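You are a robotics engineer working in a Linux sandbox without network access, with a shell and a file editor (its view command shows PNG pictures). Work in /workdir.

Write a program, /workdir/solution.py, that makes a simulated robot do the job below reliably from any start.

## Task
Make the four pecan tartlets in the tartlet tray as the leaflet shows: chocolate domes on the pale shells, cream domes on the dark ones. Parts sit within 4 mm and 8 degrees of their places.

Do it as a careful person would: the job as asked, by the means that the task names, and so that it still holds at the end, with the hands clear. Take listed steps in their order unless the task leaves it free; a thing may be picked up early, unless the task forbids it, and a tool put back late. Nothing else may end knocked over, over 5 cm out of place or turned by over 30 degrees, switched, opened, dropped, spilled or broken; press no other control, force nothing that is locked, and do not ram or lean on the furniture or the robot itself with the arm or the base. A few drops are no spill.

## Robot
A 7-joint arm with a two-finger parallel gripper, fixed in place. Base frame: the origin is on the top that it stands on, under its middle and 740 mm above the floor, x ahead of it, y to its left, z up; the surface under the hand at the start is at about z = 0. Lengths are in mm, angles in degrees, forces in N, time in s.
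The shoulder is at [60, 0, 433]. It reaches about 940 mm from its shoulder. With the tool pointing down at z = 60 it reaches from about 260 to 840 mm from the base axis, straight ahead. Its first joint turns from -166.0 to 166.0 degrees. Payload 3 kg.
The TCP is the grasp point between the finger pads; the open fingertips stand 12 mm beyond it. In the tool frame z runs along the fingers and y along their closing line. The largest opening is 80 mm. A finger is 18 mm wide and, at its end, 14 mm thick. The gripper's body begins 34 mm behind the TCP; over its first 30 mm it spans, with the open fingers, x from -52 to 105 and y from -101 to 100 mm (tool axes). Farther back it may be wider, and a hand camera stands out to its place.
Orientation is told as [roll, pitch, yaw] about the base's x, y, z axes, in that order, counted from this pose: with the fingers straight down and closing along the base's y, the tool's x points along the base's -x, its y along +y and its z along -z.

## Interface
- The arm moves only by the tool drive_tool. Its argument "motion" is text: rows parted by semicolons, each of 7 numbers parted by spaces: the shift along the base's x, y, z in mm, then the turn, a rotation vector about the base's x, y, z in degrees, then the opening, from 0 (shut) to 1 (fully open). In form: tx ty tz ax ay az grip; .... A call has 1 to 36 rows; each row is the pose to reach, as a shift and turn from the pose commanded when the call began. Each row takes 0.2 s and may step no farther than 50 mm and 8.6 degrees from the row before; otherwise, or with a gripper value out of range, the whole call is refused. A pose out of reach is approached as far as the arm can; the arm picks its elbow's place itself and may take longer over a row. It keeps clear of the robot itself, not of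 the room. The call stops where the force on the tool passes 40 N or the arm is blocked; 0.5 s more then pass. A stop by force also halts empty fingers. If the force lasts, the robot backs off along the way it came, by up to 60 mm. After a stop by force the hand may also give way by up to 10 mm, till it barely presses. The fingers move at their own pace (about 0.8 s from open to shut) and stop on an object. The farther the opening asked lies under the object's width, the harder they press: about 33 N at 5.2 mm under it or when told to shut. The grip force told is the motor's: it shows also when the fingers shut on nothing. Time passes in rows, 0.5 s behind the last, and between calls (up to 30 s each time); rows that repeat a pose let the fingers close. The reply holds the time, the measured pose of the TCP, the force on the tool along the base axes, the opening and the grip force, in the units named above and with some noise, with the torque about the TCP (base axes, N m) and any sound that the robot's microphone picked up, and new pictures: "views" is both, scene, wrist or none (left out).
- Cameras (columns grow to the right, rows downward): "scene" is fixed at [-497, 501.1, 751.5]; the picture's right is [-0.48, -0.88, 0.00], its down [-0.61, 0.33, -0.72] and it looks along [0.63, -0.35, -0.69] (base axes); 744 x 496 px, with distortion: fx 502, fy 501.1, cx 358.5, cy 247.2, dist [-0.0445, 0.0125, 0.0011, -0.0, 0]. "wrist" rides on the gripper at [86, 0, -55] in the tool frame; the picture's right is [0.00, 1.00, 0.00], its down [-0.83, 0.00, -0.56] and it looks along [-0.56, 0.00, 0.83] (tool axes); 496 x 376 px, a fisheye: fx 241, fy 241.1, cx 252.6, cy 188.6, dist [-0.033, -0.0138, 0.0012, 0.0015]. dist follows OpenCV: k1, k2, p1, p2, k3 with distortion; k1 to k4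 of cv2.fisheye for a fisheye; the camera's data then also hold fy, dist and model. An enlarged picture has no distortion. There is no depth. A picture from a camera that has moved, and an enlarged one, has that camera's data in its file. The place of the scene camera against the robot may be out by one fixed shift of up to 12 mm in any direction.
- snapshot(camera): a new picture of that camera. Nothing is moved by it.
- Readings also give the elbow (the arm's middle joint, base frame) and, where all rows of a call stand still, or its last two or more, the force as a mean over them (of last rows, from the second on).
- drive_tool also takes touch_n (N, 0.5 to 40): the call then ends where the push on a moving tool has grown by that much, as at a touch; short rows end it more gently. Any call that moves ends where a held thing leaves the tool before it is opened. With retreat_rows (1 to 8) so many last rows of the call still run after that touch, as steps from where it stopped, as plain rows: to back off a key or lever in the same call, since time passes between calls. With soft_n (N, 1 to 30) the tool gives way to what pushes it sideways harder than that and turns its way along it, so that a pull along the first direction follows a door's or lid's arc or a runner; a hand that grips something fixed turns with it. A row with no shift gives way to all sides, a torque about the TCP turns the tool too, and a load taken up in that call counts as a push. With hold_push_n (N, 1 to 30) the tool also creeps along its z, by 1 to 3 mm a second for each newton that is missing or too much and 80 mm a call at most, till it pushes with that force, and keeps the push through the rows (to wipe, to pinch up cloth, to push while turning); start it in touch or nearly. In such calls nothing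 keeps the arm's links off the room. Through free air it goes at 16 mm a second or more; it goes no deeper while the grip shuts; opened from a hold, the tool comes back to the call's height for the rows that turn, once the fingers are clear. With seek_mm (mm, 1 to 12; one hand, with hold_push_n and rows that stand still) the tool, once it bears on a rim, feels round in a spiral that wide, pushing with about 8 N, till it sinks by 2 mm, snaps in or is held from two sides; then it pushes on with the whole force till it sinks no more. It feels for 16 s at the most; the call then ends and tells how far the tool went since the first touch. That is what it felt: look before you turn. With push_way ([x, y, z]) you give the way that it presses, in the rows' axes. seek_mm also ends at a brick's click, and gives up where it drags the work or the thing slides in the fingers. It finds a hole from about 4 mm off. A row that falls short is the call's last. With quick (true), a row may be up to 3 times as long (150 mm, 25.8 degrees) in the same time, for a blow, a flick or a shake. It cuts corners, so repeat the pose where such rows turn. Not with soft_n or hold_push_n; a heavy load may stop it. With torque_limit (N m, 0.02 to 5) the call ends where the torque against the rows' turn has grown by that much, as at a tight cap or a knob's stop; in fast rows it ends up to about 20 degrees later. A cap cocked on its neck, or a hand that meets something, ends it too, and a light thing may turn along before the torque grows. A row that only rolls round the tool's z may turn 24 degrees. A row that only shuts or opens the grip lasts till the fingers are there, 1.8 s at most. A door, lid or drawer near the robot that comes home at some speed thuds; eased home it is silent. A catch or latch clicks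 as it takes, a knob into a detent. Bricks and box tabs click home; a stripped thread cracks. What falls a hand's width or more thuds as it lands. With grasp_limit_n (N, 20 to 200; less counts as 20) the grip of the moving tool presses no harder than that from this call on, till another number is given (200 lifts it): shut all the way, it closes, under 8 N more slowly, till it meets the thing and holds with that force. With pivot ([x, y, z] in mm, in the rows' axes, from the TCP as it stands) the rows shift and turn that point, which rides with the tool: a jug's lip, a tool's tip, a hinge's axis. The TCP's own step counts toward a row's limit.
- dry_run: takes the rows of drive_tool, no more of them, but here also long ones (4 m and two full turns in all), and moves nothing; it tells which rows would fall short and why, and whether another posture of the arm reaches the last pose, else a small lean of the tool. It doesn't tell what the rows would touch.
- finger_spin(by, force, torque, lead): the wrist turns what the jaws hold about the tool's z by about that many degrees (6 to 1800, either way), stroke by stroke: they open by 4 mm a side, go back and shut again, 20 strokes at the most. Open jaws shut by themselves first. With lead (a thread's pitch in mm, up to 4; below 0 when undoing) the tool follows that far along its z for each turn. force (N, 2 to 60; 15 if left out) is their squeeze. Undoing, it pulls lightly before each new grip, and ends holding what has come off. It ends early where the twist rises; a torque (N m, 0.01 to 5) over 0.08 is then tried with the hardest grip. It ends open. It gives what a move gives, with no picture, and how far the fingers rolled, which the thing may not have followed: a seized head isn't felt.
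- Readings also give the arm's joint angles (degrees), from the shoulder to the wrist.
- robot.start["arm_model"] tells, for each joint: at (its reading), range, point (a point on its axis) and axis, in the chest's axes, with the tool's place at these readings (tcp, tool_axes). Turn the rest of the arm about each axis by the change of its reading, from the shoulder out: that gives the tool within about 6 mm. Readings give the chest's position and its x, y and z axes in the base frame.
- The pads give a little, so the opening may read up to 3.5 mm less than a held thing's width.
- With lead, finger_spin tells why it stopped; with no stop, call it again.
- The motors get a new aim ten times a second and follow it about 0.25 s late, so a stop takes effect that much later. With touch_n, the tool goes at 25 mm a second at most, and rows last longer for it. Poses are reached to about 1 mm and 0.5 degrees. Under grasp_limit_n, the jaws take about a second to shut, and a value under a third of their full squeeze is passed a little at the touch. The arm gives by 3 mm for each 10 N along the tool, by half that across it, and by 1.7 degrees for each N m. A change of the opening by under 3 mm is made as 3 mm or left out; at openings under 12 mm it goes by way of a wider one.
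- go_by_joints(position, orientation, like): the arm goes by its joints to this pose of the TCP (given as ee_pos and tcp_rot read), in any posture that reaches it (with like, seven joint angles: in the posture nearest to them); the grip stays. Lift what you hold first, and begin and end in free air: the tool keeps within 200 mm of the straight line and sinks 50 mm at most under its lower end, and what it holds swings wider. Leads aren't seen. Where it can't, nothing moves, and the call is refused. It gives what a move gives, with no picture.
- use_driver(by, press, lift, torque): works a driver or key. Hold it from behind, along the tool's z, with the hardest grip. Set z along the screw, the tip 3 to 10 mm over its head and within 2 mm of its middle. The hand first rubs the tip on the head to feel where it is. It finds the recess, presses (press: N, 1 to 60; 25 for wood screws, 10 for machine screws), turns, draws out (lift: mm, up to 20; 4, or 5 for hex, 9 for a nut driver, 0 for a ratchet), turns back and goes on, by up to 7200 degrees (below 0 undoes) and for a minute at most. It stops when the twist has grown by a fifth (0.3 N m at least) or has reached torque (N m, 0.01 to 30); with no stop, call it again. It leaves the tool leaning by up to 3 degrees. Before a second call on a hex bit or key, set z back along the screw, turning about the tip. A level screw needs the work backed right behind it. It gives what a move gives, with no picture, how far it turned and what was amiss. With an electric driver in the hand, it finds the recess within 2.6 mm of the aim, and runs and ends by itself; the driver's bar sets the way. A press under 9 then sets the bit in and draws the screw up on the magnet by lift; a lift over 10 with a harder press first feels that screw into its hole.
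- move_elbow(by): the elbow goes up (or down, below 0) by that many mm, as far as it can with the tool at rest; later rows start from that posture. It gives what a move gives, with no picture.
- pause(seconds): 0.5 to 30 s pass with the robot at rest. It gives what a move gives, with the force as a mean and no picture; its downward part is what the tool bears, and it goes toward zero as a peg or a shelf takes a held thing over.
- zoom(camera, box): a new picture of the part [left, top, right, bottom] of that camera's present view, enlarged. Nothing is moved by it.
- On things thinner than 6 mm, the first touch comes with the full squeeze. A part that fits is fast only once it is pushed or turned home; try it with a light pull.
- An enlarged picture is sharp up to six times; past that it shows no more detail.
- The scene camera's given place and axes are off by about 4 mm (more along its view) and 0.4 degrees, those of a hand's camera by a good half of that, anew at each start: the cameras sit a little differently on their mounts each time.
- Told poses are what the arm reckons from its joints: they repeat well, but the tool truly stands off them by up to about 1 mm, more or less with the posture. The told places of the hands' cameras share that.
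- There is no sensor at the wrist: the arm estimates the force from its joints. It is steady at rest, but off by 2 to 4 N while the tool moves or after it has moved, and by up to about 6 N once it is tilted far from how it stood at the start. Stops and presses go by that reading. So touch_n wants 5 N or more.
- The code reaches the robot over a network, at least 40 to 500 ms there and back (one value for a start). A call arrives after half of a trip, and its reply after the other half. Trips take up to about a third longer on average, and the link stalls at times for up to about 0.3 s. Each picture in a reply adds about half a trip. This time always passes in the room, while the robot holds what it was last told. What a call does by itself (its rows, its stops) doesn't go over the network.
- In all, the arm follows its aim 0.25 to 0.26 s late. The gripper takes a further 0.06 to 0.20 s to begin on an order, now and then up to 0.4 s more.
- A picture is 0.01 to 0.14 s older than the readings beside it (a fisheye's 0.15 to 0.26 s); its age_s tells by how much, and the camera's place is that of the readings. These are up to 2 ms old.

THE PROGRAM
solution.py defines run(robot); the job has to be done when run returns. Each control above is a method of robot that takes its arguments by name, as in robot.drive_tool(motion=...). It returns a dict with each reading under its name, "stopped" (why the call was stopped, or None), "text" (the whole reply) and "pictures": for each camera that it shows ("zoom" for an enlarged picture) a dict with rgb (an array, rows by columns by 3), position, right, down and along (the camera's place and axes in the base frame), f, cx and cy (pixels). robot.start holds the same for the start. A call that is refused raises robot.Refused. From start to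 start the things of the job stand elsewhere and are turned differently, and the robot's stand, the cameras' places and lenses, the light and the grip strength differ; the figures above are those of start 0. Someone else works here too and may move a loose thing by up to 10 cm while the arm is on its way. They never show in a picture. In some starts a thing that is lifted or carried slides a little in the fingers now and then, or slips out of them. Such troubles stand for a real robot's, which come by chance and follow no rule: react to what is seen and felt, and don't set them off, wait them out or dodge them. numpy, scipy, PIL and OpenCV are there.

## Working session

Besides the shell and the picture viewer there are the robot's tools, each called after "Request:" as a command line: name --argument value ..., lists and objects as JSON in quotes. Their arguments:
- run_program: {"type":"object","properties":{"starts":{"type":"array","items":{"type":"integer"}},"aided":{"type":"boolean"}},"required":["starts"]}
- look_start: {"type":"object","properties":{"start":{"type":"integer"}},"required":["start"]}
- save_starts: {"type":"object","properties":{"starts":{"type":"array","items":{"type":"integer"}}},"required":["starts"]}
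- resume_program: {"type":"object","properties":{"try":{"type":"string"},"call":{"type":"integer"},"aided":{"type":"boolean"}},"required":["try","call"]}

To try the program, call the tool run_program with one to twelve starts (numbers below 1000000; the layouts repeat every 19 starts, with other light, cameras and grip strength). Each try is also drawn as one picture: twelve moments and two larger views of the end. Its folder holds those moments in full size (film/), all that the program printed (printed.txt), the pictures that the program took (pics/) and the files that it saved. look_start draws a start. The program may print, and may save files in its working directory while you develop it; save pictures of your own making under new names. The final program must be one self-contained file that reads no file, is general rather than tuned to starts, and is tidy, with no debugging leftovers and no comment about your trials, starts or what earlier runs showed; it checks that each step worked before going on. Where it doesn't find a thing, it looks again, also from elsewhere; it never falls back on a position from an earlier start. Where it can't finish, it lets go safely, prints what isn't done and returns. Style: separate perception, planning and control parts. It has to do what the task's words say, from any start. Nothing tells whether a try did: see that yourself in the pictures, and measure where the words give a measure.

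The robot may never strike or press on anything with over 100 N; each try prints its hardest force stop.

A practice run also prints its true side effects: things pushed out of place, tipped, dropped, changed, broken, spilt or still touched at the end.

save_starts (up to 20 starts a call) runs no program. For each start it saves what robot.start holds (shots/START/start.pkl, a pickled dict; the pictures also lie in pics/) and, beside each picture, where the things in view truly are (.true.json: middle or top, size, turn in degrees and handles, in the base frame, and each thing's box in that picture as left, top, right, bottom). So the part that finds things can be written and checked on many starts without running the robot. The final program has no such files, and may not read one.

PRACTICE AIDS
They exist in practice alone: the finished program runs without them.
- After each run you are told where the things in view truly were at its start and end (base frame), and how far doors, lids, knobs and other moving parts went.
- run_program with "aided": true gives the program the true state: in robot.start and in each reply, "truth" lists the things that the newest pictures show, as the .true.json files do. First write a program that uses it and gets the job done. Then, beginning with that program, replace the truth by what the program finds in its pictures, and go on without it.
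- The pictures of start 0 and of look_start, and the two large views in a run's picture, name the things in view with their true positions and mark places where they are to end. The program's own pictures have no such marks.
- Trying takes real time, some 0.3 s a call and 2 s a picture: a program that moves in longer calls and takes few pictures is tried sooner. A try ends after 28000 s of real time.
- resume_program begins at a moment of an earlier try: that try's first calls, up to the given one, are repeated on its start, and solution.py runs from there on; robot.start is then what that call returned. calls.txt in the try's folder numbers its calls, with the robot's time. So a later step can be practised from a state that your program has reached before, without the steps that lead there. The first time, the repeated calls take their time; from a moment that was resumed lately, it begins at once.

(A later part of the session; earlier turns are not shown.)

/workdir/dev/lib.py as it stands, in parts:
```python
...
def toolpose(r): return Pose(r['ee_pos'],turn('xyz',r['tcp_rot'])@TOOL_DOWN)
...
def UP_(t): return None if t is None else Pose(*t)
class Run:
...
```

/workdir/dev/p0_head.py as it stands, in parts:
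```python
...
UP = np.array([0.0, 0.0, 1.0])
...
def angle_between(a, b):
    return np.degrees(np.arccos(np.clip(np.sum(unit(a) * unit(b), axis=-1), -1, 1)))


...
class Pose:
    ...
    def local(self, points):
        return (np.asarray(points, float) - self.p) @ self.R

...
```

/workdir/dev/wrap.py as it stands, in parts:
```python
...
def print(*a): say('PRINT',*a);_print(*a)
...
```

```bash
cd /workdir; cut -c1-170 runs/015_start1/log.txt
```

```text
[32] tray [327.3   4.1   0. ] -130.2 mount [ 1.2  0.7 -0.5] loose 16
[36] refit 1 sup 0.91/0.91 at [477.3 116.    8.3] tilt 1.1 d 5.3/1.1 err [0.2 0.8 1.8] T 0 
[36] == grasps dark shell [477. 116.   8.] 676 [  13.   33.    3.  140.   20.   13. -150.] lean 8 w 55.5 cost 3.0
[39] refit 2 sup 0.97/1.00 at [477.6 115.4   7.8] tilt 1.3 d 0.8/1.3 err [0.4 0.5 1.3] T 0 
[41] refit 3 sup 0.99/1.00 at [477.6 115.4   7.8] tilt 1.5 d 0.1/1.5 err [0.4 0.6 1.3] T 0 
[43] fingers 55.5 -> 55.0  0.2 N
[45] fingers 55.1 -> 55.0  0.1 N
[47] fingers 54.7 -> 55.0  0.0 N
[49] fingers 54.1 -> 54.2  0.1 N
[50] PRINT the fingers missed a dark shell
[60] refit 1 sup 0.89/0.89 at [350.1 249.1   3.3] tilt 0.6 d 0.8/0.6 err [1.  0.  2.8] T 0 
[60] == grasps dark shell [350. 249.   3.] 634 [ 19.  33.  11. 152. -21.  -5. -67.] lean 8 w 55.5 cost 2.9
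[63] refit 2 sup 1.00/1.00 at [350.1 248.5   1.5] tilt 0.8 d 1.9/0.8 err [ 1.  -0.4  1. ] T 0 
[65] refit 3 sup 1.00/1.00 at [350.1 248.5   1.3] tilt 1.1 d 0.2/1.1 err [ 1.  -0.3  0.8] T 0 
[67] fingers 55.5 -> 55.0  5.4 N
[69] watch_load 1 sup 0.99/0.99 at [350.2 248.1  39.9] tilt 1.6 d 0.7/1.7 err [0.1 0.3 0.4] T 0 
[69] seatings [273.   -9.    7.5] 75 [ -20.   34.   -3.  152. -127.   -5.  -36.] cost 1.5
[73] watch_load 1 sup 0.99/0.99 at [273.2  -9.1  40.5] tilt 0.1 d 0.2/0.2 err [ 0.2 -0.1  1. ] T 2 
[76] watch_load 1 sup 0.99/0.99 at [273.3  -8.7  23.8] tilt 0.0 d 0.4/0.1 err [ 0.3 -0.7  1.3] T 2 
[82] LIKE [ -40.   23.   -2.  156. -130.  -11. -183.] [-42.9, 23.9, 2.1, 154.5, -139.6, -10.5, -171.0]
[84] SEATED dark shell (45, -33) true off [-0.5 -1.4  7.5] tilt 0 yaw -26.8
[89] refit 1 sup 0.93/0.93 at [535.4 222.7   9.1] tilt 1.6 d 6.1/1.6 err [-0.3 -1.1  2.6] T 0 
[89] == grasps pale shell [535. 223.   9.] 734 [  24.   44.    1.  110.    0.   48. -178.] lean 22 w 55.5 cost 2.4
[92] refit 2 sup 0.96/0.97 at [536.2 223.5   8.5] tilt 1.3 d 1.3/1.3 err [ 0.1 -0.6  2. ] T 0 
[94] refit 3 sup 0.97/0.99 at [536.3 223.5   8.4] tilt 1.4 d 0.1/1.4 err [ 0.1 -0.6  1.9] T 0 
[96] fingers 55.5 -> 55.0  6.2 N
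[98] watch_load 1 sup 1.00/1.00 at [535.8 223.7  40.5] tilt 1.8 d 0.7/1.8 err [-0.5 -0.3  2. ] T 0 
[98] seatings [331.1  59.8   7.5] 130 [  18.   27.   -4.  156.   -0.   21. -185.] cost 0.9
[103] watch_load 1 sup 0.94/0.94 at [331.2  60.6  40.7] tilt 1.0 d 0.9/0.9 err [0.3 0.7 2.2] T 2 
[106] watch_load 1 sup 0.97/0.97 at [330.3  60.4  24.2] tilt 0.2 d 0.3/0.1 err [0.3 0.4 1.7] T 1 
[114] SEATED pale shell (-45, -33) true off [ 0.2 -0.7  7.5] tilt 0 yaw -14.8
[118] refit 1 sup 0.93/0.93 at [640.4 268.1   9.3] tilt 1.2 d 6.4/1.2 err [-0.5 -0.   2.8] T 0 
[118] == grasps pale shell [640. 268.   9.] 747 [ 16.  50.   8. 105.   0.  20. -49.] lean 8 w 55.5 cost 2.3
[121] refit 2 sup 0.95/0.95 at [641.1 267.2   8.3] tilt 1.4 d 1.6/1.4 err [ 0.1 -0.6  1.8] T 0 
[123] refit 3 sup 0.95/0.96 at [641.1 267.2   8.1] tilt 1.2 d 0.2/1.2 err [ 0.1 -0.6  1.6] T 0 
[125] fingers 55.5 -> 55.0  6.4 N
[127] watch_load 1 sup 0.99/0.99 at [641.3 266.6  40.9] tilt 1.7 d 0.6/1.8 err [ 0.4 -0.1  1.4] T 0 
[127] seatings [341.8 -67.1   7.5] 179 [ -31.   29.    5.  159.  -44.    4. -137.] cost 1.4
[133] watch_load 1 sup 0.95/0.95 at [342.2 -65.9  41. ] tilt 1.0 d 0.5/1.1 err [ 0.3 -0.   1.5] T 2 
[136] watch_load 1 sup 0.98/0.98 at [341.4 -66.5  23.3] tilt 0.3 d 0.2/0.3 err [ 0.4 -0.6  1.8] T 1 
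[144] SEATED pale shell (45, 57) true off [-0.4 -1.3  7.5] tilt 0 yaw 78.2
[148] refit 1 sup 0.94/0.94 at [476.8 110.2   8.2] tilt 22.2 d 5.2/22.2 err [ 0.3 -2.5  1. ] T 0 
[148] == grasps dark shell [477. 110.   8.] 460 [ 30.  35. -10. 133. -20.  30. -32.] lean 0 w 55.5 cost 2.2
[151] refit 2 sup 0.67/0.74 at [477.  113.4   7.8] tilt 14.3 d 3.2/9.0 err [ 0.4 -0.7  1. ] T 0 
[151] == grasps dark shell [477. 113.   8.] 704 [ 32.  34. -13. 136.  -1.  22. -36.] lean 0 w 55.5 cost 1.9
[154] refit 3 sup 0.68/0.72 at [477.4 114.1   7.2] tilt 11.1 d 1.0/3.2 err [ 0.6 -0.5  0.5] T 0 
[156] refit 4 sup 0.70/0.82 at [477.8 114.5   7.4] tilt 11.8 d 0.6/1.0 err [0.9 0.1 0.7] T 0 
[158] fingers 55.5 -> 55.0  6.1 N
[160] watch_load 1 sup 0.77/0.77 at [478.6 115.4  45.3] tilt 10.4 d 1.0/1.4 err [1.6 1.8 1.7] T 0 
[160] seatings [399.8   1.7   7.5] 109 [  2.  30.  -1. 158.   0.  -8. -34.] cost 1.4
[164] watch_load 1 sup 0.77/0.77 at [399.9   1.8  40.9] tilt 0.1 d 0.2/0.2 err [1.9 0.8 1.4] T 10 
[167] watch_load 1 sup 0.79/0.79 at [400.6   1.6  22.5] tilt 0.9 d 0.5/0.8 err [2.5 0.6 1. ] T 10 
[175] SEATED dark shell (-45, 57) true off [ 3.7 -1.6  7.5] tilt 0 yaw 3.2
[179] refit 1 sup 1.00/1.00 at [ 5.796e+02 -1.520e+01  5.000e-01] tilt 0.5 d 2.7/0.5 err [ 0.5 -2.1 -0. ] T 0 
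[179] == grasps filling disc [580. -15.   0.] 423 [ -0.  39.  -4. 131. -20.   3.  45.] lean 8 w 45.2 cost 1.8
[182] refit 2 sup 0.97/0.95 at [580.  -15.    0.6] tilt 0.9 d 0.5/0.9 err [ 1.1 -2.   0.1] T 0 
[184] refit 3 sup 0.97/0.97 at [580.3 -15.1   0.8] tilt 1.1 d 0.3/1.1 err [ 1.4 -2.2  0.3] T 0 
[186] fingers 45.2 -> 45.6  2.2 N
[188] watch_load 1 sup 1.00/1.00 at [582.2 -16.5  40.8] tilt 1.4 d 1.6/1.4 err [ 2.4 -2.5  0.3] T 0 
[188] seatings [273.  -9.  12.] 77 [ -21.   34.   -2.  152. -127.   -4.  -35.] cost 0.6
[194] watch_load 1 sup 0.96/0.96 at [272.6  -8.   40.8] tilt 0.7 d 0.4/0.6 err [-1.3  2.  -0.7] T 1 
[197] watch_load 1 sup 0.97/0.97 at [272.5  -8.8  39.7] tilt 0.2 d 0.0/0.1 err [-1.4  1.2  0.2] T 1 
[199] fingers 54.6 -> 54.6  0.0 N
[203] LIKE [ -37.   22.   -6.  157. -130.  -13. -182.] [-39.5, 22.4, -1.2, 154.9, -138.2, -12.1, -172.2]
[205] SEATED filling disc (45, -33) true off [-0.3 -0.  11.5] tilt 0 yaw -28.8
[210] refit 1 sup 1.00/1.00 at [599.5 173.    5.9] tilt 0.4 d 2.9/0.4 err [-0.5 -0.1 -0.6] T 0 
[210] == grasps filling disc [600. 173.   6.] 630 [   4.   45.   12.  112.  -19.   33. -174.] lean 8 w 45.2 cost 1.4
[213] refit 2 sup 0.97/0.94 at [599.3 172.6   6.4] tilt 0.8 d 0.7/0.8 err [-0.8 -0.4 -0.1] T 0 
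[215] refit 3 sup 0.95/0.91 at [599.  172.4   6.6] tilt 0.8 d 0.4/0.8 err [-1.1 -0.6  0.1] T 0 
[217] fingers 45.2 -> 45.6  3.2 N
[219] watch_load 1 sup 0.97/0.97 at [597.7 172.1  40.5] tilt 0.9 d 1.3/1.1 err [-2.4 -0.9  0. ] T 0 
[219] seatings [331.1  59.8  12. ] 176 [  -6.   29.    3.  157.  -68.    6. -135.] cost 0.4
[225] watch_load 1 sup 0.84/0.84 at [330.5  59.5  40.6] tilt 0.9 d 0.1/0.6 err [-2.4 -1.4  0.1] T 1 
[228] watch_load 1 sup 0.87/0.87 at [331.3  60.6  39.2] tilt 0.1 d 0.1/0.2 err [-2.7 -1.4 -0.3] T 1 
[230] fingers 54.6 -> 54.6  0.1 N
[237] SEATED filling disc (-45, -33) true off [-1.2 -0.6 11.5] tilt 0 yaw -62.8
[241] refit 1 sup 1.00/1.00 at [4.175e+02 3.517e+02 2.000e-01] tilt 0.6 d 2.9/0.6 err [ 1.5 -1.3 -0.3] T 0 
[241] == grasps filling disc [418. 352.   0.] 607 [ 48.  38.  -3. 135.  -0.  -1.  14.] lean 8 w 45.2 cost 1.3
[244] refit 2 sup 0.97/0.95 at [417.5 352.7   0.5] tilt 1.1 d 1.1/1.1 err [ 1.6 -0.2  0. ] T 0 
[246] refit 3 sup 0.98/0.99 at [417.7 353.    0.8] tilt 1.6 d 0.5/1.6 err [1.9 0.1 0.3] T 0 
[248] STOP drive_tool stopped in row 2: the held thing left the tool; the commanded pose is now the measured one [418.6, 353.3, 24.8] [0.9, 0.5, 0.5]
[248] fingers 45.2 -> 45.2  5.5 N
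[250] watch_load 1 sup 1.00/1.00 at [419.8 353.9  39.8] tilt 1.1 d 2.3/1.1 err [3.9 1.  0.3] T 0 
[250] seatings [341.8 -67.1  12. ] 192 [  6.  31.  -1. 160.  47.  -8.  88.] cost 0.6
[251] LIKE [ 26.  33.  -2. 148.  25.  -5.  53.] [26.3, 33.4, -1.4, 147.3, 31.4, -4.3, 47.7]
[255] watch_load 1 sup 0.92/0.92 at [340.9 -66.3  39.8] tilt 1.1 d 0.5/0.9 err [-2.1 -3.1 -0.7] T 1 
[258] watch_load 1 sup 0.92/0.92 at [341.3 -68.6  37.9] tilt 0.5 d 0.1/0.2 err [-2.7 -2.6 -0.6] T 1 
[260] fingers 54.2 -> 54.2  0.1 N
[266] SEATED filling disc (45, 57) true off [-1.8 -1.2 11.5] tilt 0 yaw -5.8
[271] refit 1 sup 1.00/1.00 at [8.077e+02 2.752e+02 7.000e-01] tilt 0.2 d 2.4/0.2 err [-0.2  0.2  0.2] T 0 
[271] == grasps filling disc [808. 275.   1.] 181 [ 16.  73.   5.  61.   0.  33. -21.] lean 15 w 45.2 cost 1.4
[274] refit 2 sup 0.98/0.97 at [808.7 274.9   1.3] tilt 2.0 d 1.2/2.0 err [0.9 0.1 0.8] T 0 
[276] refit 3 sup 0.99/1.00 at [809.2 274.8   1.8] tilt 2.2 d 0.7/2.2 err [ 1.4 -0.   1.3] T 0 
[278] fingers 45.2 -> 45.6  3.1 N
[280] watch_load 1 sup 1.00/1.00 at [810.8 275.8  40.8] tilt 1.2 d 2.4/1.2 err [3.  0.9 1.3] T 0 
[280] seatings [399.8   1.7  12. ] 71 [  -6.   29.    5.  150.    0.   17. -172.] cost 0.0
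[287] watch_load 1 sup 0.94/0.94 at [399.2   1.7  39.4] tilt 1.3 d 0.3/1.0 err [-2.7  0.8 -0.1] T 1 
[290] watch_load 1 sup 0.91/0.91 at [399.3   2.6  38.2] tilt 0.7 d 0.1/0.4 err [-2.6  0.6 -0.3] T 1 
[292] fingers 54.6 -> 55.0  0.1 N
[298] SEATED filling disc (-45, 57) true off [-3.   3.3 18.5] tilt 22 yaw -27.8
[302] refit 1 sup 1.00/1.00 at [ 279.1 -237.9    7. ] tilt 2.3 d 4.1/2.3 err [ 0.1 -0.5  4. ] T 10 
[302] == grasps cream dome [ 279. -238.    7.] 1108 [ -68.   31.    8.  155.  -44.    3. -122.] lean 8 w 39.5 cost 2.0
[305] refit 2 sup 1.00/1.00 at [ 278.1 -237.3    6. ] tilt 8.4 d 1.6/8.4 err [ 0.2 -1.   2.9] T 10 
[305] == grasps cream dome [ 278. -237.    6.] 1197 [ -76.   31.   18.  151.  -40.   20. -138.] lean 8 w 39.5 cost 2.3
[308] refit 3 sup 1.00/1.00 at [ 277.9 -237.1    5.9] tilt 8.8 d 0.2/0.5 err [ 0.  -0.9  2.8] T 10 
[310] refit 4 sup 1.00/1.00 at [ 277.9 -237.1    5.7] tilt 8.8 d 0.2/0.1 err [-0.  -0.9  2.6] T 10 
[312] fingers 39.5 -> 39.8  6.2 N
[314] watch_load 1 sup 0.97/0.97 at [ 277.  -235.7   42.9] tilt 10.3 d 1.4/2.0 err [-0.8  0.2  1.7] T 11 
[314] seatings [273.   -9.   27.5] 68 [ -17.   32.   -2.  154. -127.    1.  -61.] cost 0.7
[318] watch_load 1 sup 0.84/0.84 at [271.9  -8.2  46. ] tilt 2.3 d 1.1/2.1 err [-1.8 -0.3 -0. ] T 1 
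[321] watch_load 1 sup 0.94/0.94 at [271.7  -8.4  33.3] tilt 0.8 d 0.8/0.7 err [-2.3 -0.5  0.3] T 1 
[323] fingers 48.8 -> 48.8  0.0 N
[329] SEATED cream dome (45, -33) true off [-1.   0.8 26. ] tilt 0 yaw 28.2
[334] refit 1 sup 1.00/1.00 at [  94.4 -342.2    4.1] tilt 5.3 d 1.3/5.3 err [ 0.1 -1.7 -2. ] T 0 
[334] == grasps chocolate dome [  94. -342.    4.] 593 [-83.  31.  -8. 152. -46.  -0.  -8.] lean 0 w 40.3 cost 1.5
[337] refit 2 sup 0.99/0.99 at [  95.6 -343.3    5.1] tilt 3.1 d 1.9/2.2 err [ 1.  -2.5 -0.9] T 0 
[339] refit 3 sup 0.95/0.88 at [  95.9 -343.3    5.4] tilt 3.1 d 0.5/3.1 err [ 1.3 -2.6 -0.6] T 0 
[341] fingers 40.3 -> 41.3  7.8 N
[343] watch_load 1 sup 1.00/1.00 at [  96.  -343.6   41.2] tilt 0.2 d 0.6/0.2 err [ 1.  -1.6  0.2] T 0 
[343] seatings [331.1  59.8  27.5] 194 [  -2.   33.    0.  147. -127.    1.  -15.] cost 0.6
[347] watch_load 1 sup 0.96/0.96 at [330.1  60.6  45.9] tilt 1.5 d 0.3/1.7 err [-2.1  1.4 -0.1] T 0 
[350] watch_load 1 sup 0.96/0.96 at [330.   60.8  34.7] tilt 2.6 d 1.3/2.7 err [-3.3  2.  -0.3] T 2 
[352] fingers 50.3 -> 50.3  0.1 N
[359] SEATED chocolate dome (-45, -33) true off [-0.2  2.9 26. ] tilt 0 yaw 3.2
[364] refit 1 sup 0.99/0.99 at [  76.7 -459.1    1. ] tilt 1.4 d 2.3/1.4 err [-0.2  0.1 -2. ] T 10 
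[364] == grasps chocolate dome [  77. -459.    1.] 589 [-97.  37.   3. 141. -21.  -6.  -8.] lean 8 w 40.3 cost 1.3
[367] refit 2 sup 0.81/0.65 at [  75.8 -459.6    2.3] tilt 3.0 d 1.7/3.0 err [-0.7 -0.7 -0.7] T 10 
[369] refit 3 sup 0.89/0.97 at [  75.4 -459.7    3.8] tilt 10.8 d 1.5/10.8 err [-0.4 -1.9  0.6] T 10 
[371] fingers 40.3 -> 41.3  4.4 N
[373] watch_load 1 sup 0.76/0.76 at [  74.7 -459.9   45. ] tilt 11.5 d 0.2/1.1 err [-0.9 -2.1 -0.2] T 11 
[373] seatings [341.8 -67.1  27.5] 197 [ -39.   31.    9.  155.  -69.    7. -116.] cost 0.4
[378] watch_load 1 sup 0.99/0.99 at [341.2 -66.4  46.3] tilt 1.3 d 0.3/1.3 err [-2.6  0.5  0.3] T 1 
[381] watch_load 1 sup 0.93/0.93 at [341.4 -66.   34.3] tilt 0.4 d 0.5/0.3 err [-1.5  1.   0.3] T 0 
[383] fingers 50.3 -> 50.3  0.0 N
[389] SEATED chocolate dome (45, 57) true off [ 0.5  0.8 26. ] tilt 0 yaw -25.8
[393] refit 1 sup 1.00/1.00 at [ 215.3 -298.1    7.4] tilt 2.8 d 4.5/2.8 err [-1.  -1.4  3.4] T 12 
[393] == grasps cream dome [ 215. -298.    7.] 274 [-63.  32.  -0. 159.   0. -10.  12.] lean 0 w 39.5 cost 0.8
[394] LIKE [-63.  32.  -0. 159.   0. -10.  12.] [-62.7, 31.8, 1.9, 158.5, 6.3, -10.3, 7.5]
[396] refit 2 sup 1.00/1.00 at [ 213.9 -297.2    6.6] tilt 13.1 d 1.8/13.1 err [-0.6 -1.6  2.4] T 12 
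[396] == grasps cream dome [ 214. -297.    7.] 192 [-53.  30.  -6. 152.  -0.  11. -14.] lean 0 w 39.5 cost 0.5
[400] refit 3 sup 1.00/1.00 at [ 214.  -297.1    6.6] tilt 13.4 d 0.1/0.3 err [-0.5 -1.6  2.3] T 12 
[402] refit 4 sup 1.00/1.00 at [ 214.1 -297.1    6.6] tilt 13.4 d 0.1/0.1 err [-0.4 -1.5  2.3] T 12 
[404] fingers 39.5 -> 39.8  5.5 N
[406] watch_load 1 sup 0.98/0.98 at [ 214.2 -297.3   44. ] tilt 13.0 d 2.1/0.4 err [-0.4 -1.6  0.8] T 12 
[406] seatings [399.8   1.7  27.5] 108 [ -1.  31.   1. 158.  -0.  -9.  40.] cost 0.2
[407] LIKE [ -1.  31.   1. 158.  -0.  -9.  40.] [-1.3, 30.8, 3.2, 158.3, 8.2, -8.7, 33.6]
[409] watch_load 1 sup 0.98/0.98 at [399.9   1.   45.7] tilt 0.9 d 0.5/0.9 err [ 0.9 -1.8  0.7] T 1 
[412] watch_load 1 sup 0.57/0.57 at [399.9   1.3  36.8] tilt 3.3 d 1.8/3.0 err [ 0.5 -1.3  1.8] T 15 
[413] STOP drive_tool stopped in row 4: the force on the tool changed by as much as was asked; the commanded pose now lies on the row's line, as far along as the tool got
[413] PRINT a cream dome met something over its seat
[414] seatings [399.8   1.7  27.5] 108 [ -6.  30.   5. 157.   0.  -4.  23.] cost 0.1
[417] watch_load 1 sup 0.57/0.57 at [399.2   2.   46.8] tilt 2.3 d 0.9/2.2 err [ 0.9 -1.   1.8] T 20 
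[420] watch_load 1 sup 0.58/0.58 at [400.1   1.   35.3] tilt 1.8 d 0.8/1.8 err [ 0.8 -0.9  3.3] T 17 
[421] STOP drive_tool stopped in row 3: the force on the tool changed by as much as was asked; the commanded pose now lies on the row's line, as far along as the tool got
[421] PRINT a cream dome met something over its seat
[422] seatings [399.8   1.7  27.5] 104 [ -8.  30.   6. 155.   0.   3.  22.] cost 0.0
[425] watch_load 1 sup 0.74/0.74 at [398.7   0.6  46.7] tilt 3.4 d 1.3/3.1 err [-0.7 -1.1  2.7] T 16 
[428] watch_load 1 sup 0.69/0.69 at [396.3   3.8  36.6] tilt 1.7 d 3.7/2.2 err [-2.9  2.   3.6] T 14 
[429] STOP drive_tool stopped in row 2: the force on the tool changed by as much as was asked; the commanded pose now lies on the row's line, as far along as the tool got
[429] PRINT a cream dome met something over its seat
[430] seatings [399.8   1.7  27.5] 87 [-14.  30.  10. 152.   0.  11.  20.] cost 0.0
[433] watch_load 1 sup 0.71/0.71 at [401.3  -0.7  49.5] tilt 0.6 d 2.6/0.7 err [-1.7 -0.7  4.5] T 12 
[436] watch_load 1 sup 0.68/0.68 at [396.5   4.3  37.1] tilt 1.7 d 3.9/1.9 err [-4.7  2.4  4.1] T 13 
[437] STOP drive_tool stopped in row 2: the force on the tool changed by as much as was asked; the commanded pose now lies on the row's line, as far along as the tool got
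[437] PRINT a cream dome met something over its seat
[438] seatings [399.8   1.7  27.5] 88 [-15.  30.  11. 151.   0.  13.  19.] cost 0.0
[441] watch_load 1 sup 0.70/0.70 at [401.5  -1.6  51. ] tilt 1.4 d 3.7/1.6 err [-3.4 -1.7  6. ] T 10 
[444] watch_load 1 sup 0.66/0.66 at [396.5   4.1  37.8] tilt 1.6 d 4.3/1.7 err [-5.6  2.3  4.8] T 11 
[445] STOP drive_tool stopped in row 3: the force on the tool changed by as much as was asked; the commanded pose now lies on the row's line, as far along as the tool got
[445] PRINT a cream dome met something over its seat
[446] seatings [399.8   1.7  27.5] 86 [-15.  30.  10. 150.   0.  14.  19.] cost 0.0
[449] watch_load 1 sup 0.66/0.66 at [402.   -1.4  50.8] tilt 3.4 d 3.7/3.4 err [-3.6 -1.7  5.7] T 5 
[452] watch_load 1 sup 0.66/0.66 at [400.2   0.9  38.5] tilt 0.6 d 0.4/0.6 err [-2.8 -1.1  5.5] T 9 
[453] STOP drive_tool stopped in row 4: the force on the tool changed by as much as was asked; the commanded pose now lies on the row's line, as far along as the tool got
[454] fingers 49.2 -> 49.1  0.0 N
[460] SEATED cream dome (-45, 57) true off [-1.7  1.7 30. ] tilt 5 yaw 62.2
[464] refit 1 sup 0.93/0.93 at [ 153.3 -147.7   21.7] tilt 2.9 d 7.9/4.4 err [ 0.4 -2.   7.7] T 0 dyaw 0.3
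[464] == grasps pecan half [ 153. -148.   22.] 11 [-17.  33. -12. 166.  68.  11. -60.] lean 22 w 30.5 cost 6.9
[467] refit 2 sup 0.90/0.00 at [ 153.5 -148.2   23.7] tilt 0.6 d 2.1/0.7 err [ 0.5 -2.3  9.7] T 0 dyaw 0.5
[467] PRINT a pecan half is not where it was seen
[477] refit 1 sup 0.86/0.86 at [ 101.  -203.2   21.8] tilt 2.9 d 7.9/3.7 err [-1.  -2.4  7.8] T 0 dyaw 0.2
[477] == grasps pecan half [ 101. -203.   22.] 37 [-118.   34.   28.  159.  -70.   37. -150.] lean 28 w 30.5 cost 5.1
[483] refit 2 sup 0.85/1.00 at [ 101.6 -201.7   15.8] tilt 4.1 d 6.3/6.3 err [-0.3 -1.   1.7] T 0 dyaw -4.6
[483] == grasps pecan half [ 102. -202.   16.] 0
[483] PRINT found no way for the arm
[494] refit 1 sup 0.92/0.92 at [  52.2 -258.    21.8] tilt 2.9 d 7.9/5.1 err [ 0.4 -2.1  7.8] T 0 dyaw 1.3
[494] == grasps pecan half [  52. -258.   22.] 156 [-122.   34.    7.  154.  -96.    2.  -72.] lean 8 w 17.5 cost 2.7
[498] refit 2 sup 0.73/0.72 at [  50.9 -256.7   16.4] tilt 4.2 d 5.7/6.7 err [-0.9 -1.   2.4] T 0 dyaw 6.4
[498] == grasps pecan half [  51. -257.   16.] 166 [ -95.   34.   -9.  147. -127.   -4.  -33.] lean 0 w 17.5 cost 2.7
[502] refit 3 sup 0.73/0.70 at [  50.7 -256.8   16.2] tilt 3.0 d 0.3/2.4 err [-1.1 -0.9  2.2] T 0 dyaw 7.7
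[504] refit 4 sup 0.76/0.80 at [  50.5 -256.6   16.1] tilt 6.1 d 0.3/15.6 err [-1.2 -1.   2.1] T 0 dyaw -6.7
[506] fingers 17.5 -> 18.3  8.9 N
[508] watch_load 1 sup 0.75/0.75 at [  51.4 -256.4   43.4] tilt 6.1 d 1.2/2.6 err [-1.2 -2.8  2.4] T 6 dyaw -0.8
[508] seatings [273.   -9.   45.5] 8 [ -42.   29.   18.  160. -127.   13. -131.] cost 1.0
[511] watch_load 1 sup 0.88/0.88 at [272.2  -8.9  64.6] tilt 0.2 d 0.3/1.4 err [1.2 1.1 2.6] T 0 dyaw 0.9
[514] watch_load 1 sup 0.94/0.94 at [272.9  -8.8  53.7] tilt 0.4 d 0.4/1.2 err [0.9 1.2 2.7] T 0 dyaw -0.1
[516] fingers 27.3 -> 27.7  0.1 N
[522] SEATED pecan half (45, -33) true off [ 2.4 -1.7 44. ] tilt 0 yaw 0.2
[527] refit 1 sup 0.90/0.90 at [  -0.7 -310.8   22. ] tilt 1.2 d 8.0/3.4 err [-1.7  0.1  8. ] T 0 dyaw -0.1
[527] == grasps pecan half [  -1. -311.   22.] 165 [-103.   37.  -10.  139. -129.   -7.  -24.] lean 0 w 17.5 cost 2.1
[530] refit 2 sup 0.75/0.77 at [  -0.8 -311.4   16.9] tilt 1.5 d 5.1/6.1 err [-1.8 -0.6  2.9] T 0 dyaw -6.1
[530] == grasps pecan half [  -1. -311.   17.] 138 [-102.   37.  -10.  139. -128.   -8.  -19.] lean 0 w 17.5 cost 1.8
[533] refit 3 sup 0.77/0.83 at [  -1.2 -312.3   17.8] tilt 0.6 d 1.3/3.2 err [-2.2 -1.3  3.8] T 0 dyaw -2.9
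[535] refit 4 sup 0.80/0.83 at [  -1.6 -312.8   18.3] tilt 0.2 d 0.8/2.5 err [-2.6 -1.8  4.3] T 0 dyaw -0.4
[537] fingers 17.5 -> 18.7  6.0 N
[539] watch_load 1 sup 0.81/0.81 at [  -2.5 -313.2   40.5] tilt 0.3 d 1.3/0.9 err [-3.5 -3.2  3.5] T 0 dyaw -0.4
[539] seatings [331.1  59.8  45.5] 16 [   1.   30.   -3.  148. -127.   -3.   75.] cost 0.6
[543] watch_load 1 sup 0.89/0.89 at [331.3  59.7  64.6] tilt 0.3 d 0.3/0.6 err [-1.7 -3.3  3.6] T 0 dyaw -1.5
[546] watch_load 1 sup 0.89/0.89 at [331.3  59.8  51.7] tilt 0.4 d 0.3/1.7 err [60.4 69.8  7.7] T 0 dyaw 1.1
[548] fingers 27.7 -> 27.7  0.1 N
[555] SEATED pecan half (-45, -33) true off [92.4 -1.7 44. ] tilt 0 yaw 0.2
[559] refit 1 sup 0.89/0.89 at [ 153.3 -148.5   24.1] tilt 1.1 d 3.3/1.2 err [ 0.3 -2.6 10.1] T 0 dyaw 0.7
[559] == grasps pecan half [ 153. -149.   24.] 11 [-16.  33. -13. 165.  69.  12. -61.] lean 22 w 30.5 cost 5.9
[563] refit 2 sup 0.89/0.00 at [ 153.4 -148.7   25. ] tilt 0.4 d 1.0/0.4 err [ 0.4 -2.7 11. ] T 0 dyaw 0.6
[563] PRINT a pecan half is not where it was seen
[573] refit 1 sup 0.91/0.91 at [ 100.8 -203.2   22. ] tilt 5.6 d 6.3/4.5 err [-1.  -2.7  8. ] T 0 dyaw -0.4
[573] == grasps pecan half [ 101. -203.   22.] 29 [ -88.   29.    8.  159.  -42.   29. -170.] lean 28 w 30.5 cost 4.4
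[577] refit 2 sup 0.86/1.00 at [ 101.7 -201.5   15.7] tilt 5.0 d 6.6/5.7 err [-0.1 -0.9  1.7] T 0 dyaw -6.0
[577] == grasps pecan half [ 102. -202.   16.] 0
[577] PRINT found no way for the arm
[587] refit 1 sup 0.90/0.90 at [ 154.4 -147.4   24.9] tilt 0.3 d 2.7/0.5 err [ 1.4 -1.4 10.9] T 0 dyaw 0.4
[587] == grasps pecan half [ 154. -147.   25.] 11 [-16.  33. -13. 165.  69.  12. -60.] lean 22 w 30.5 cost 5.8
[591] refit 2 sup 0.89/0.00 at [ 154.5 -147.4   25.3] tilt 0.6 d 0.4/0.6 err [ 1.5 -1.4 11.3] T 0 dyaw 0.3
[591] PRINT a pecan half is not where it was seen
[601] refit 1 sup 0.90/0.90 at [ 100.9 -203.1   21.6] tilt 6.4 d 6.1/5.7 err [-1.  -2.7  7.6] T 0 dyaw -0.6
[601] == grasps pecan half [ 101. -203.   22.] 0
[601] PRINT found no way for the arm
```

View /workdir/runs/015_start1/film.png

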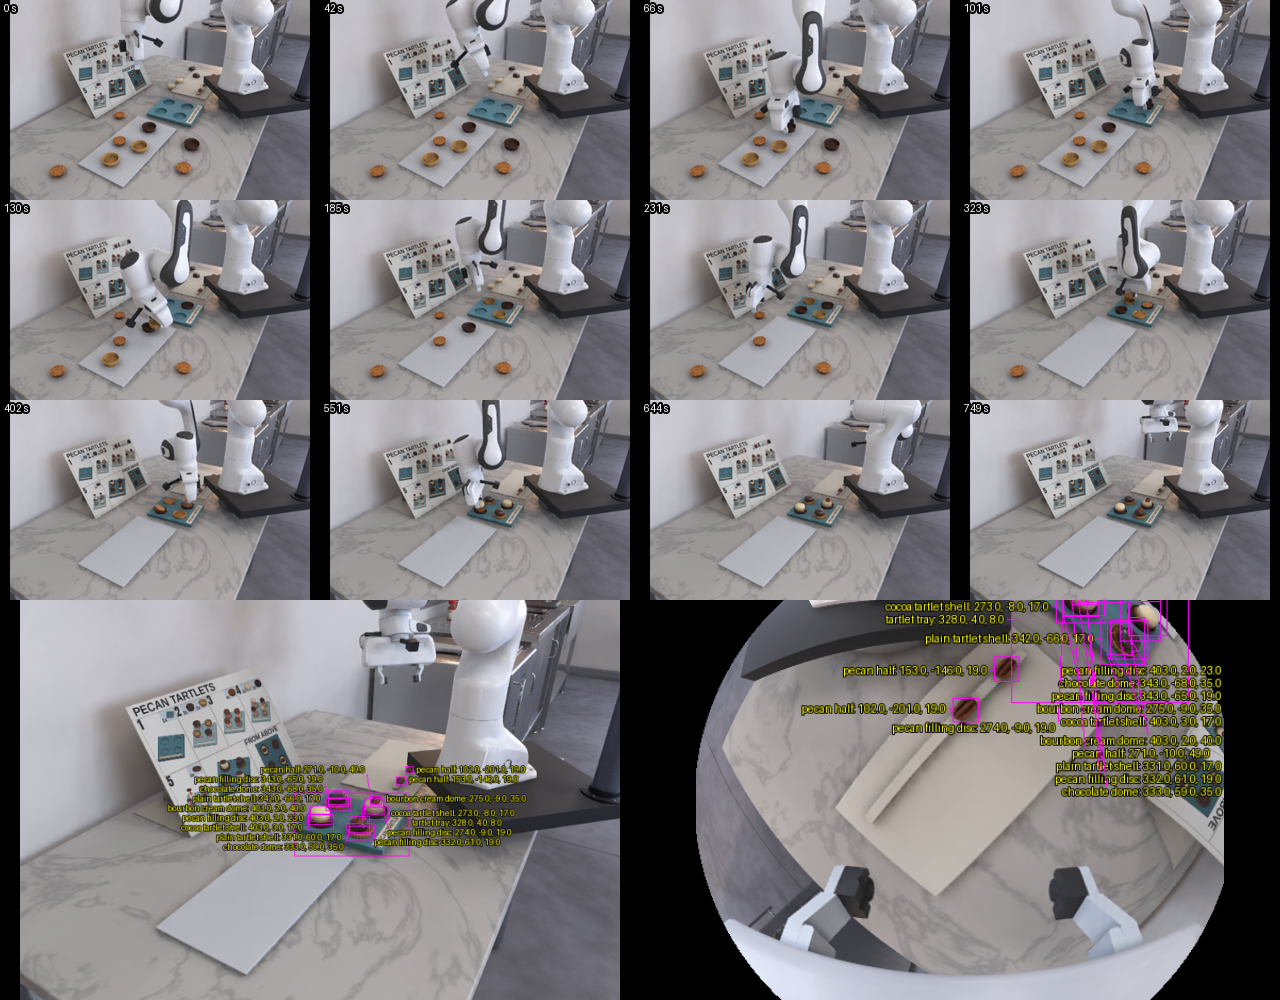

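```bash
cd /workdir; cat > /tmp/g.py <<'E'
exec(open('/workdir/dev/lib.py').read())
for d in sorted(glob.glob('runs/01*')):
    R=Run(d);C=[e for e in R.log if e['t']=='call'];prev=80;out=[];w=80
    fits=[(f['views'][-1],f) for f in R.fits]
    for i,c in enumerate(C):
        r=c['r']
        if c['k']=='drive_tool':
            rows=c['kw']['motion'].split(';');ask=float(rows[-1].split()[-1])*80
            if 50<ask<58 and w>57.5:
                f=[f for n,f in fits if n<c['n']][-1]
                if 'shell' in f['kind'][0]:
                    T=toolpose(r);P=UP_(f['pose']);nx=[x['r'] for x in C[i+1:i+3] if 'grip_force' in x['r']]
                    out.append('%d %s from%.0f r%d ask%.1f->%.1f %.1fN nxt %.1f/%.1f z%.0f L%.0f off%.1f%s'%(c['n'],f['kind'][0][0],w,len(rows),ask,r['gripper_width'],r['grip_force'],nx[0]['gripper_width'] if nx else 0,nx[0]['grip_force'] if nx else 0,T.p[2]-f['truth']['centre'][2]+9.5,angle_between(T.R[:,2],-UP),T.local(f['truth']['centre'])[1],' !' if r['stopped'] else ''))
        w=r.get('gripper_width',w)
    print(d);print('\n'.join('  '+o for o in out))
E
python /tmp/g.py
```

```text
runs/010_start1

runs/011_start1
  43 d from71 r2 ask54.0->53.8 0.1N nxt 50.7/0.0 z27 L8 off0.7 !
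  61 d from71 r2 ask54.0->55.0 5.2N nxt 55.0/4.8 z27 L8 off0.8
  90 p from71 r2 ask54.0->54.2 0.1N nxt 51.5/0.1 z28 L22 off-0.1 !
  108 p from71 r2 ask54.0->48.4 14.1N nxt 53.8/0.1 z28 L8 off-0.3 !
  155 p from71 r2 ask54.0->48.0 13.4N nxt 53.4/0.0 z28 L14 off0.5 !
  176 p from71 r2 ask54.0->55.0 4.7N nxt 55.0/4.7 z28 L4 off-0.4
runs/012_start1
  142 p from60 r2 ask56.6->56.6 0.5N nxt 60.8/0.2 z27 L8 off1.2
  144 p from61 r2 ask56.2->55.4 5.2N nxt 55.4/5.6 z28 L8 off1.3
  147 p from61 r2 ask55.8->55.4 5.7N nxt 55.4/5.4 z27 L8 off1.3
  150 p from61 r2 ask55.4->55.8 3.2N nxt 55.8/2.8 z27 L8 off1.3
  153 p from61 r2 ask55.0->55.8 3.7N nxt 55.8/3.6 z27 L8 off1.3
  156 p from61 r2 ask54.6->48.4 12.5N nxt 55.0/0.0 z27 L8 off1.2 !
  159 p from61 r2 ask54.2->53.8 0.1N nxt 60.8/0.0 z27 L8 off1.2
  161 p from61 r2 ask53.8->53.8 0.1N nxt 60.8/0.1 z27 L8 off1.2
  163 p from61 r2 ask53.4->53.0 0.0N nxt 60.8/0.1 z27 L8 off1.2
  165 p from61 r2 ask53.0->53.0 0.1N nxt 60.8/0.1 z27 L8 off1.2
  167 p from61 r2 ask52.6->53.0 0.0N nxt 60.8/0.0 z27 L8 off0.9
  169 p from61 r2 ask52.2->51.9 0.0N nxt 60.8/0.1 z27 L8 off0.8
  171 p from61 r2 ask51.8->51.9 0.0N nxt 60.8/0.1 z27 L8 off0.7
  173 p from61 r2 ask51.4->51.1 0.1N nxt 60.8/0.0 z27 L8 off0.7
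  175 p from61 r2 ask51.0->51.1 0.1N nxt 60.1/0.1 z27 L8 off0.7
  190 d from61 r2 ask56.6->56.9 0.1N nxt 60.8/0.0 z29 L15 off0.3
  192 d from61 r2 ask56.2->56.2 1.2N nxt 56.2/1.7 z29 L15 off0.4
  195 d from61 r2 ask55.8->55.0 5.4N nxt 55.0/5.9 z29 L15 off0.5
  198 d from61 r2 ask55.4->55.8 2.7N nxt 55.8/3.2 z29 L15 off0.5
  201 d from61 r2 ask55.0->55.8 3.0N nxt 55.8/2.9 z29 L15 off0.5
  204 d from61 r2 ask54.6->48.4 13.9N nxt 54.2/0.0 z29 L15 off0.5 !
  207 d from61 r2 ask54.2->54.2 0.1N nxt 61.2/0.1 z29 L15 off0.5
  209 d from61 r2 ask53.8->54.2 0.0N nxt 61.2/0.1 z29 L15 off0.5
  211 d from61 r2 ask53.4->53.0 0.0N nxt 61.2/0.0 z29 L15 off0.5
  213 d from61 r2 ask53.0->53.0 0.1N nxt 61.2/0.0 z29 L15 off0.5
  215 d from61 r2 ask52.6->52.3 0.1N nxt 61.2/0.0 z29 L15 off0.5
  217 d from61 r2 ask52.2->52.3 0.0N nxt 61.2/0.1 z29 L15 off0.7
  219 d from61 r2 ask51.8->52.3 0.2N nxt 61.2/0.1 z29 L15 off0.7
  221 d from61 r2 ask51.4->51.1 0.1N nxt 61.2/0.1 z29 L15 off0.7
  223 d from61 r2 ask51.0->51.1 0.1N nxt 60.1/0.2 z29 L15 off0.7
  241 p from61 r2 ask56.6->56.9 0.1N nxt 60.8/0.0 z27 L5 off0.6
  243 p from61 r2 ask56.2->56.6 2.2N nxt 56.6/1.5 z27 L5 off0.6
  246 p from61 r2 ask55.8->56.2 2.9N nxt 56.2/2.5 z27 L5 off0.6 !
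  249 p from61 r2 ask55.4->55.8 3.1N nxt 55.8/2.9 z27 L5 off0.6
  252 p from61 r2 ask55.0->55.8 3.5N nxt 55.8/3.4 z27 L5 off0.6
  255 p from61 r2 ask54.6->55.0 5.3N nxt 55.0/6.2 z27 L5 off0.6
  258 p from61 r2 ask54.2->55.0 6.9N nxt 55.0/7.5 z27 L5 off0.6
  261 p from61 r2 ask53.8->47.6 14.1N nxt 53.4/0.1 z27 L5 off0.6 !
  264 p from60 r2 ask53.4->53.4 0.0N nxt 60.5/0.1 z27 L5 off0.6
  266 p from60 r2 ask53.0->52.6 0.0N nxt 60.5/0.0 z27 L5 off0.4
  268 p from60 r2 ask52.6->52.6 0.1N nxt 60.5/0.0 z27 L5 off0.4
  270 p from60 r2 ask52.2->52.6 0.1N nxt 60.5/0.2 z26 L5 off0.4
  272 p from60 r2 ask51.8->51.5 0.0N nxt 60.5/0.1 z27 L5 off0.4
  274 p from60 r2 ask51.4->51.5 0.1N nxt 60.5/0.1 z27 L5 off0.4
  276 p from60 r2 ask51.0->50.7 0.0N nxt 59.7/0.1 z27 L5 off0.4
runs/012_start2
  163 p from61 r2 ask56.6->57.0 0.1N nxt 61.0/0.1 z24 L0 off0.1
  165 p from61 r2 ask56.2->56.2 0.7N nxt 56.2/1.3 z24 L0 off0.0
  168 p from61 r2 ask55.8->56.2 1.8N nxt 56.2/1.7 z24 L0 off0.0
  171 p from61 r2 ask55.4->55.9 2.1N nxt 55.9/3.0 z24 L0 off0.1
  174 p from61 r2 ask55.0->55.9 3.0N nxt 55.9/3.0 z24 L0 off0.1
  177 p from61 r2 ask54.6->55.9 3.4N nxt 55.9/2.8 z24 L0 off0.1
  180 p from61 r2 ask54.2->55.5 4.6N nxt 55.5/4.9 z24 L0 off0.2
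  183 p from61 r2 ask53.8->55.1 5.5N nxt 55.1/6.0 z24 L0 off0.4
  186 p from61 r2 ask53.4->55.1 6.2N nxt 55.1/6.4 z24 L0 off0.4
  189 p from61 r2 ask53.0->55.1 6.6N nxt 55.1/6.1 z24 L0 off0.5
  192 p from61 r2 ask52.6->54.8 8.2N nxt 54.8/8.0 z25 L0 off0.5
  195 p from61 r2 ask52.2->54.0 7.6N nxt 54.0/7.3 z24 L0 off0.3
  198 p from61 r2 ask51.8->54.0 8.1N nxt 54.0/7.7 z24 L0 off0.4
  201 p from61 r2 ask51.4->53.3 8.4N nxt 53.3/8.3 z24 L0 off-0.0
  204 p from61 r2 ask51.0->53.3 8.2N nxt 53.3/8.7 z24 L0 off-0.0
  220 d from61 r2 ask56.6->57.0 0.1N nxt 61.0/0.0 z26 L12 off-0.4
  222 d from61 r2 ask56.2->56.2 1.1N nxt 56.2/0.4 z26 L12 off-0.4
  225 d from61 r2 ask55.8->55.1 4.9N nxt 55.1/5.3 z26 L12 off-0.4
  228 d from61 r2 ask55.4->55.9 2.0N nxt 55.9/1.8 z26 L12 off-0.4
  231 d from61 r2 ask55.0->55.5 2.6N nxt 55.5/2.3 z25 L12 off-0.4
  234 d from61 r2 ask54.6->55.5 3.4N nxt 55.5/3.2 z25 L12 off-0.4
  237 d from61 r2 ask54.2->53.6 0.0N nxt 62.5/0.1 z25 L12 off-0.5 !
  252 p from61 r2 ask56.6->56.6 0.1N nxt 60.7/0.0 z26 L8 off-0.4
  254 p from61 r2 ask56.2->56.6 0.1N nxt 60.7/0.0 z26 L8 off-0.4
  256 p from61 r2 ask55.8->55.9 0.7N nxt 55.9/0.4 z26 L8 off-0.4
  259 p from61 r2 ask55.4->55.5 2.2N nxt 55.5/1.7 z26 L8 off-0.5
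  262 p from61 r2 ask55.0->55.5 2.5N nxt 55.5/1.8 z26 L8 off-0.5
  265 p from61 r2 ask54.6->55.1 2.7N nxt 55.1/2.6 z26 L8 off-0.5
  268 p from61 r2 ask54.2->55.1 3.4N nxt 55.1/3.2 z26 L8 off-0.5
  271 p from61 r2 ask53.8->63.6 0.0N nxt 72.9/0.1 z26 L8 off-0.1 !
runs/013_start2
  229 p from65 r2 ask53.0->54.4 5.3N nxt 54.4/6.3 z17 L0 off0.1
  234 p from66 r2 ask53.0->54.8 3.8N nxt 54.8/4.1 z19 L0 off-0.2
  239 p from65 r2 ask53.0->54.4 5.2N nxt 54.4/5.3 z20 L0 off-0.6
  244 p from64 r2 ask53.0->54.4 6.1N nxt 54.4/5.8 z24 L1 off-0.6
  249 p from66 r2 ask53.0->54.8 4.0N nxt 54.8/4.3 z25 L0 off-0.3
  254 p from65 r2 ask53.0->54.4 5.2N nxt 54.4/5.5 z28 L0 off-0.3
  272 d from65 r2 ask53.0->54.8 5.7N nxt 54.8/5.7 z17 L8 off-0.5
  277 d from65 r2 ask53.0->54.8 5.3N nxt 54.8/5.2 z20 L8 off-1.3
  282 d from65 r2 ask53.0->54.4 5.5N nxt 54.4/6.1 z22 L8 off-0.5
  287 d from64 r2 ask53.0->54.8 6.7N nxt 54.8/6.9 z24 L8 off-0.6
  292 d from65 r2 ask53.0->54.4 6.0N nxt 54.4/5.3 z26 L8 off-0.7
  313 p from64 r2 ask53.0->54.8 6.8N nxt 54.8/6.6 z19 L18 off0.1
  318 p from65 r2 ask53.0->54.8 5.0N nxt 54.8/5.8 z22 L18 off-0.8
  323 p from65 r2 ask53.0->54.8 6.2N nxt 54.8/6.1 z23 L18 off-0.7
  328 p from65 r2 ask53.0->54.8 6.1N nxt 54.8/5.5 z25 L18 off-1.1
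  333 p from65 r2 ask53.0->54.8 6.1N nxt 54.8/6.0 z27 L18 off-0.2
runs/013_start7
  203 p from65 r2 ask53.0->54.7 7.6N nxt 54.7/7.4 z16 L0 off0.4
  208 p from65 r2 ask53.0->54.7 7.9N nxt 54.7/8.0 z18 L0 off0.5
  213 p from65 r2 ask53.0->55.0 6.2N nxt 55.0/6.2 z20 L0 off-0.2
  218 p from65 r2 ask53.0->54.9 6.8N nxt 54.9/6.7 z22 L0 off0.4
  223 p from65 r2 ask53.0->54.9 6.4N nxt 54.9/6.6 z24 L0 off0.3
  228 p from65 r2 ask53.0->54.7 7.8N nxt 54.7/8.1 z26 L0 off1.0
  265 d from65 r2 ask53.0->54.5 7.7N nxt 54.6/6.2 z18 L10 off-1.0
  270 d from64 r2 ask53.0->54.5 7.3N nxt 54.5/6.9 z21 L10 off-0.4
  275 d from65 r2 ask53.0->54.5 6.1N nxt 54.5/6.3 z22 L10 off-0.5
  280 d from64 r2 ask53.0->54.6 7.7N nxt 54.6/7.5 z25 L10 off-0.5
  285 d from64 r2 ask53.0->54.5 6.1N nxt 54.5/6.3 z26 L10 off-0.8
  315 p from65 r2 ask53.0->54.7 5.9N nxt 54.9/5.5 z18 L18 off-1.4
  320 p from65 r2 ask53.0->54.9 6.4N nxt 54.9/6.3 z19 L18 off-1.4
  325 p from65 r2 ask53.0->54.6 7.3N nxt 54.6/7.0 z20 L18 off-0.6
  330 p from64 r2 ask53.0->54.6 6.9N nxt 54.6/7.1 z22 L18 off-1.3
  335 p from64 r2 ask53.0->54.7 8.1N nxt 54.7/7.9 z25 L18 off-1.5
runs/014_start1
  203 p from65 r2 ask53.0->52.6 0.1N nxt 52.6/0.0 z18 L0 off1.3 !
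  221 d from65 r2 ask53.0->52.6 2.8N nxt 53.4/0.1 z19 L8 off1.4 !
  239 p from65 r2 ask53.0->47.2 15.4N nxt 53.0/0.0 z20 L18 off-0.6 !
runs/015_start1
  43 d from72 r2 ask55.5->55.0 0.2N nxt 61.2/0.1 z25 L8 off1.5
  45 d from61 r2 ask55.1->55.0 0.1N nxt 61.2/0.1 z25 L8 off1.4
  47 d from61 r2 ask54.7->55.0 0.0N nxt 61.2/0.0 z25 L8 off1.4
  49 d from61 r2 ask54.1->54.2 0.1N nxt 61.2/0.0 z25 L8 off1.2
  67 d from72 r2 ask55.5->55.0 5.4N nxt 55.0/6.0 z25 L8 off1.2
  96 p from72 r2 ask55.5->55.0 6.2N nxt 55.0/6.0 z27 L22 off-0.8
  125 p from72 r2 ask55.5->55.0 6.4N nxt 55.0/6.6 z25 L8 off0.6
  158 d from72 r2 ask55.5->55.0 6.1N nxt 55.0/5.7 z23 L12 off0.7
```

```bash
cd /workdir; cat > /tmp/g.py <<'E'
exec(open('/workdir/dev/lib.py').read())
for d in sorted(glob.glob('runs/01[234]*')):
    R=Run(d);C=[e for e in R.log if e['t']=='call'];prev=80;out={};w=80
    fits=[(f['views'][-1],f) for f in R.fits]
    for i,c in enumerate(C):
        r=c['r']
        if c['k']=='drive_tool':
            rows=c['kw']['motion'].split(';');ask=float(rows[-1].split()[-1])*80
            if ask<w-2 and ask<48:
                f=[f for n,f in fits if n<c['n']][-1]
                if 'shell' not in f['kind'][0]:
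                    t0=[x['r']['clock'] for x in C[:i] if 'clock' in x['r']][-1]
                    out.setdefault(f['kind'][0],[]).append('%.1f>%.1f/%.1fN t%.1f%s'%(ask,r['gripper_width'],r['grip_force'],r['clock']-t0,'!' if r['stopped'] else ''))
        w=r.get('gripper_width',w)
    print(d)
    for k,o in out.items(): print('  ',k,' | '.join(o))
for d in ['runs/015_start1','runs/012_start1','runs/012_start2']:
  R=Run(d);C=[e for e in R.log if e['t']=='call'];o=[]
  for i,c in enumerate(C):
    r=c['r']
    if c['k']=='drive_tool' and len(c['kw']['motion'].split(';'))==2:
        ask=float(c['kw']['motion'].split()[-1])*80;t0=[x['r']['clock'] for x in C[:i] if 'clock' in x['r']][-1]
        if 53.5<ask<57: o.append('%.1f>%.1f/%.1f t%.2f'%(ask,r['gripper_width'],r['grip_force'],r['clock']-t0))
  print(d,' | '.join(o))
print([c['r']['text'] for c in Run('015').log if c['t']=='call' and c['n']==43])
E
python /tmp/g.py
```

```text
Traceback (most recent call last):
  File "/tmp/g.py", line 10, in <module>
    f=[f for n,f in fits if n<c['n']][-1]
      ~~~~~~~~~~~~~~~~~~~~~~~~~~~~~~~^^^^
IndexError: list index out of range
```

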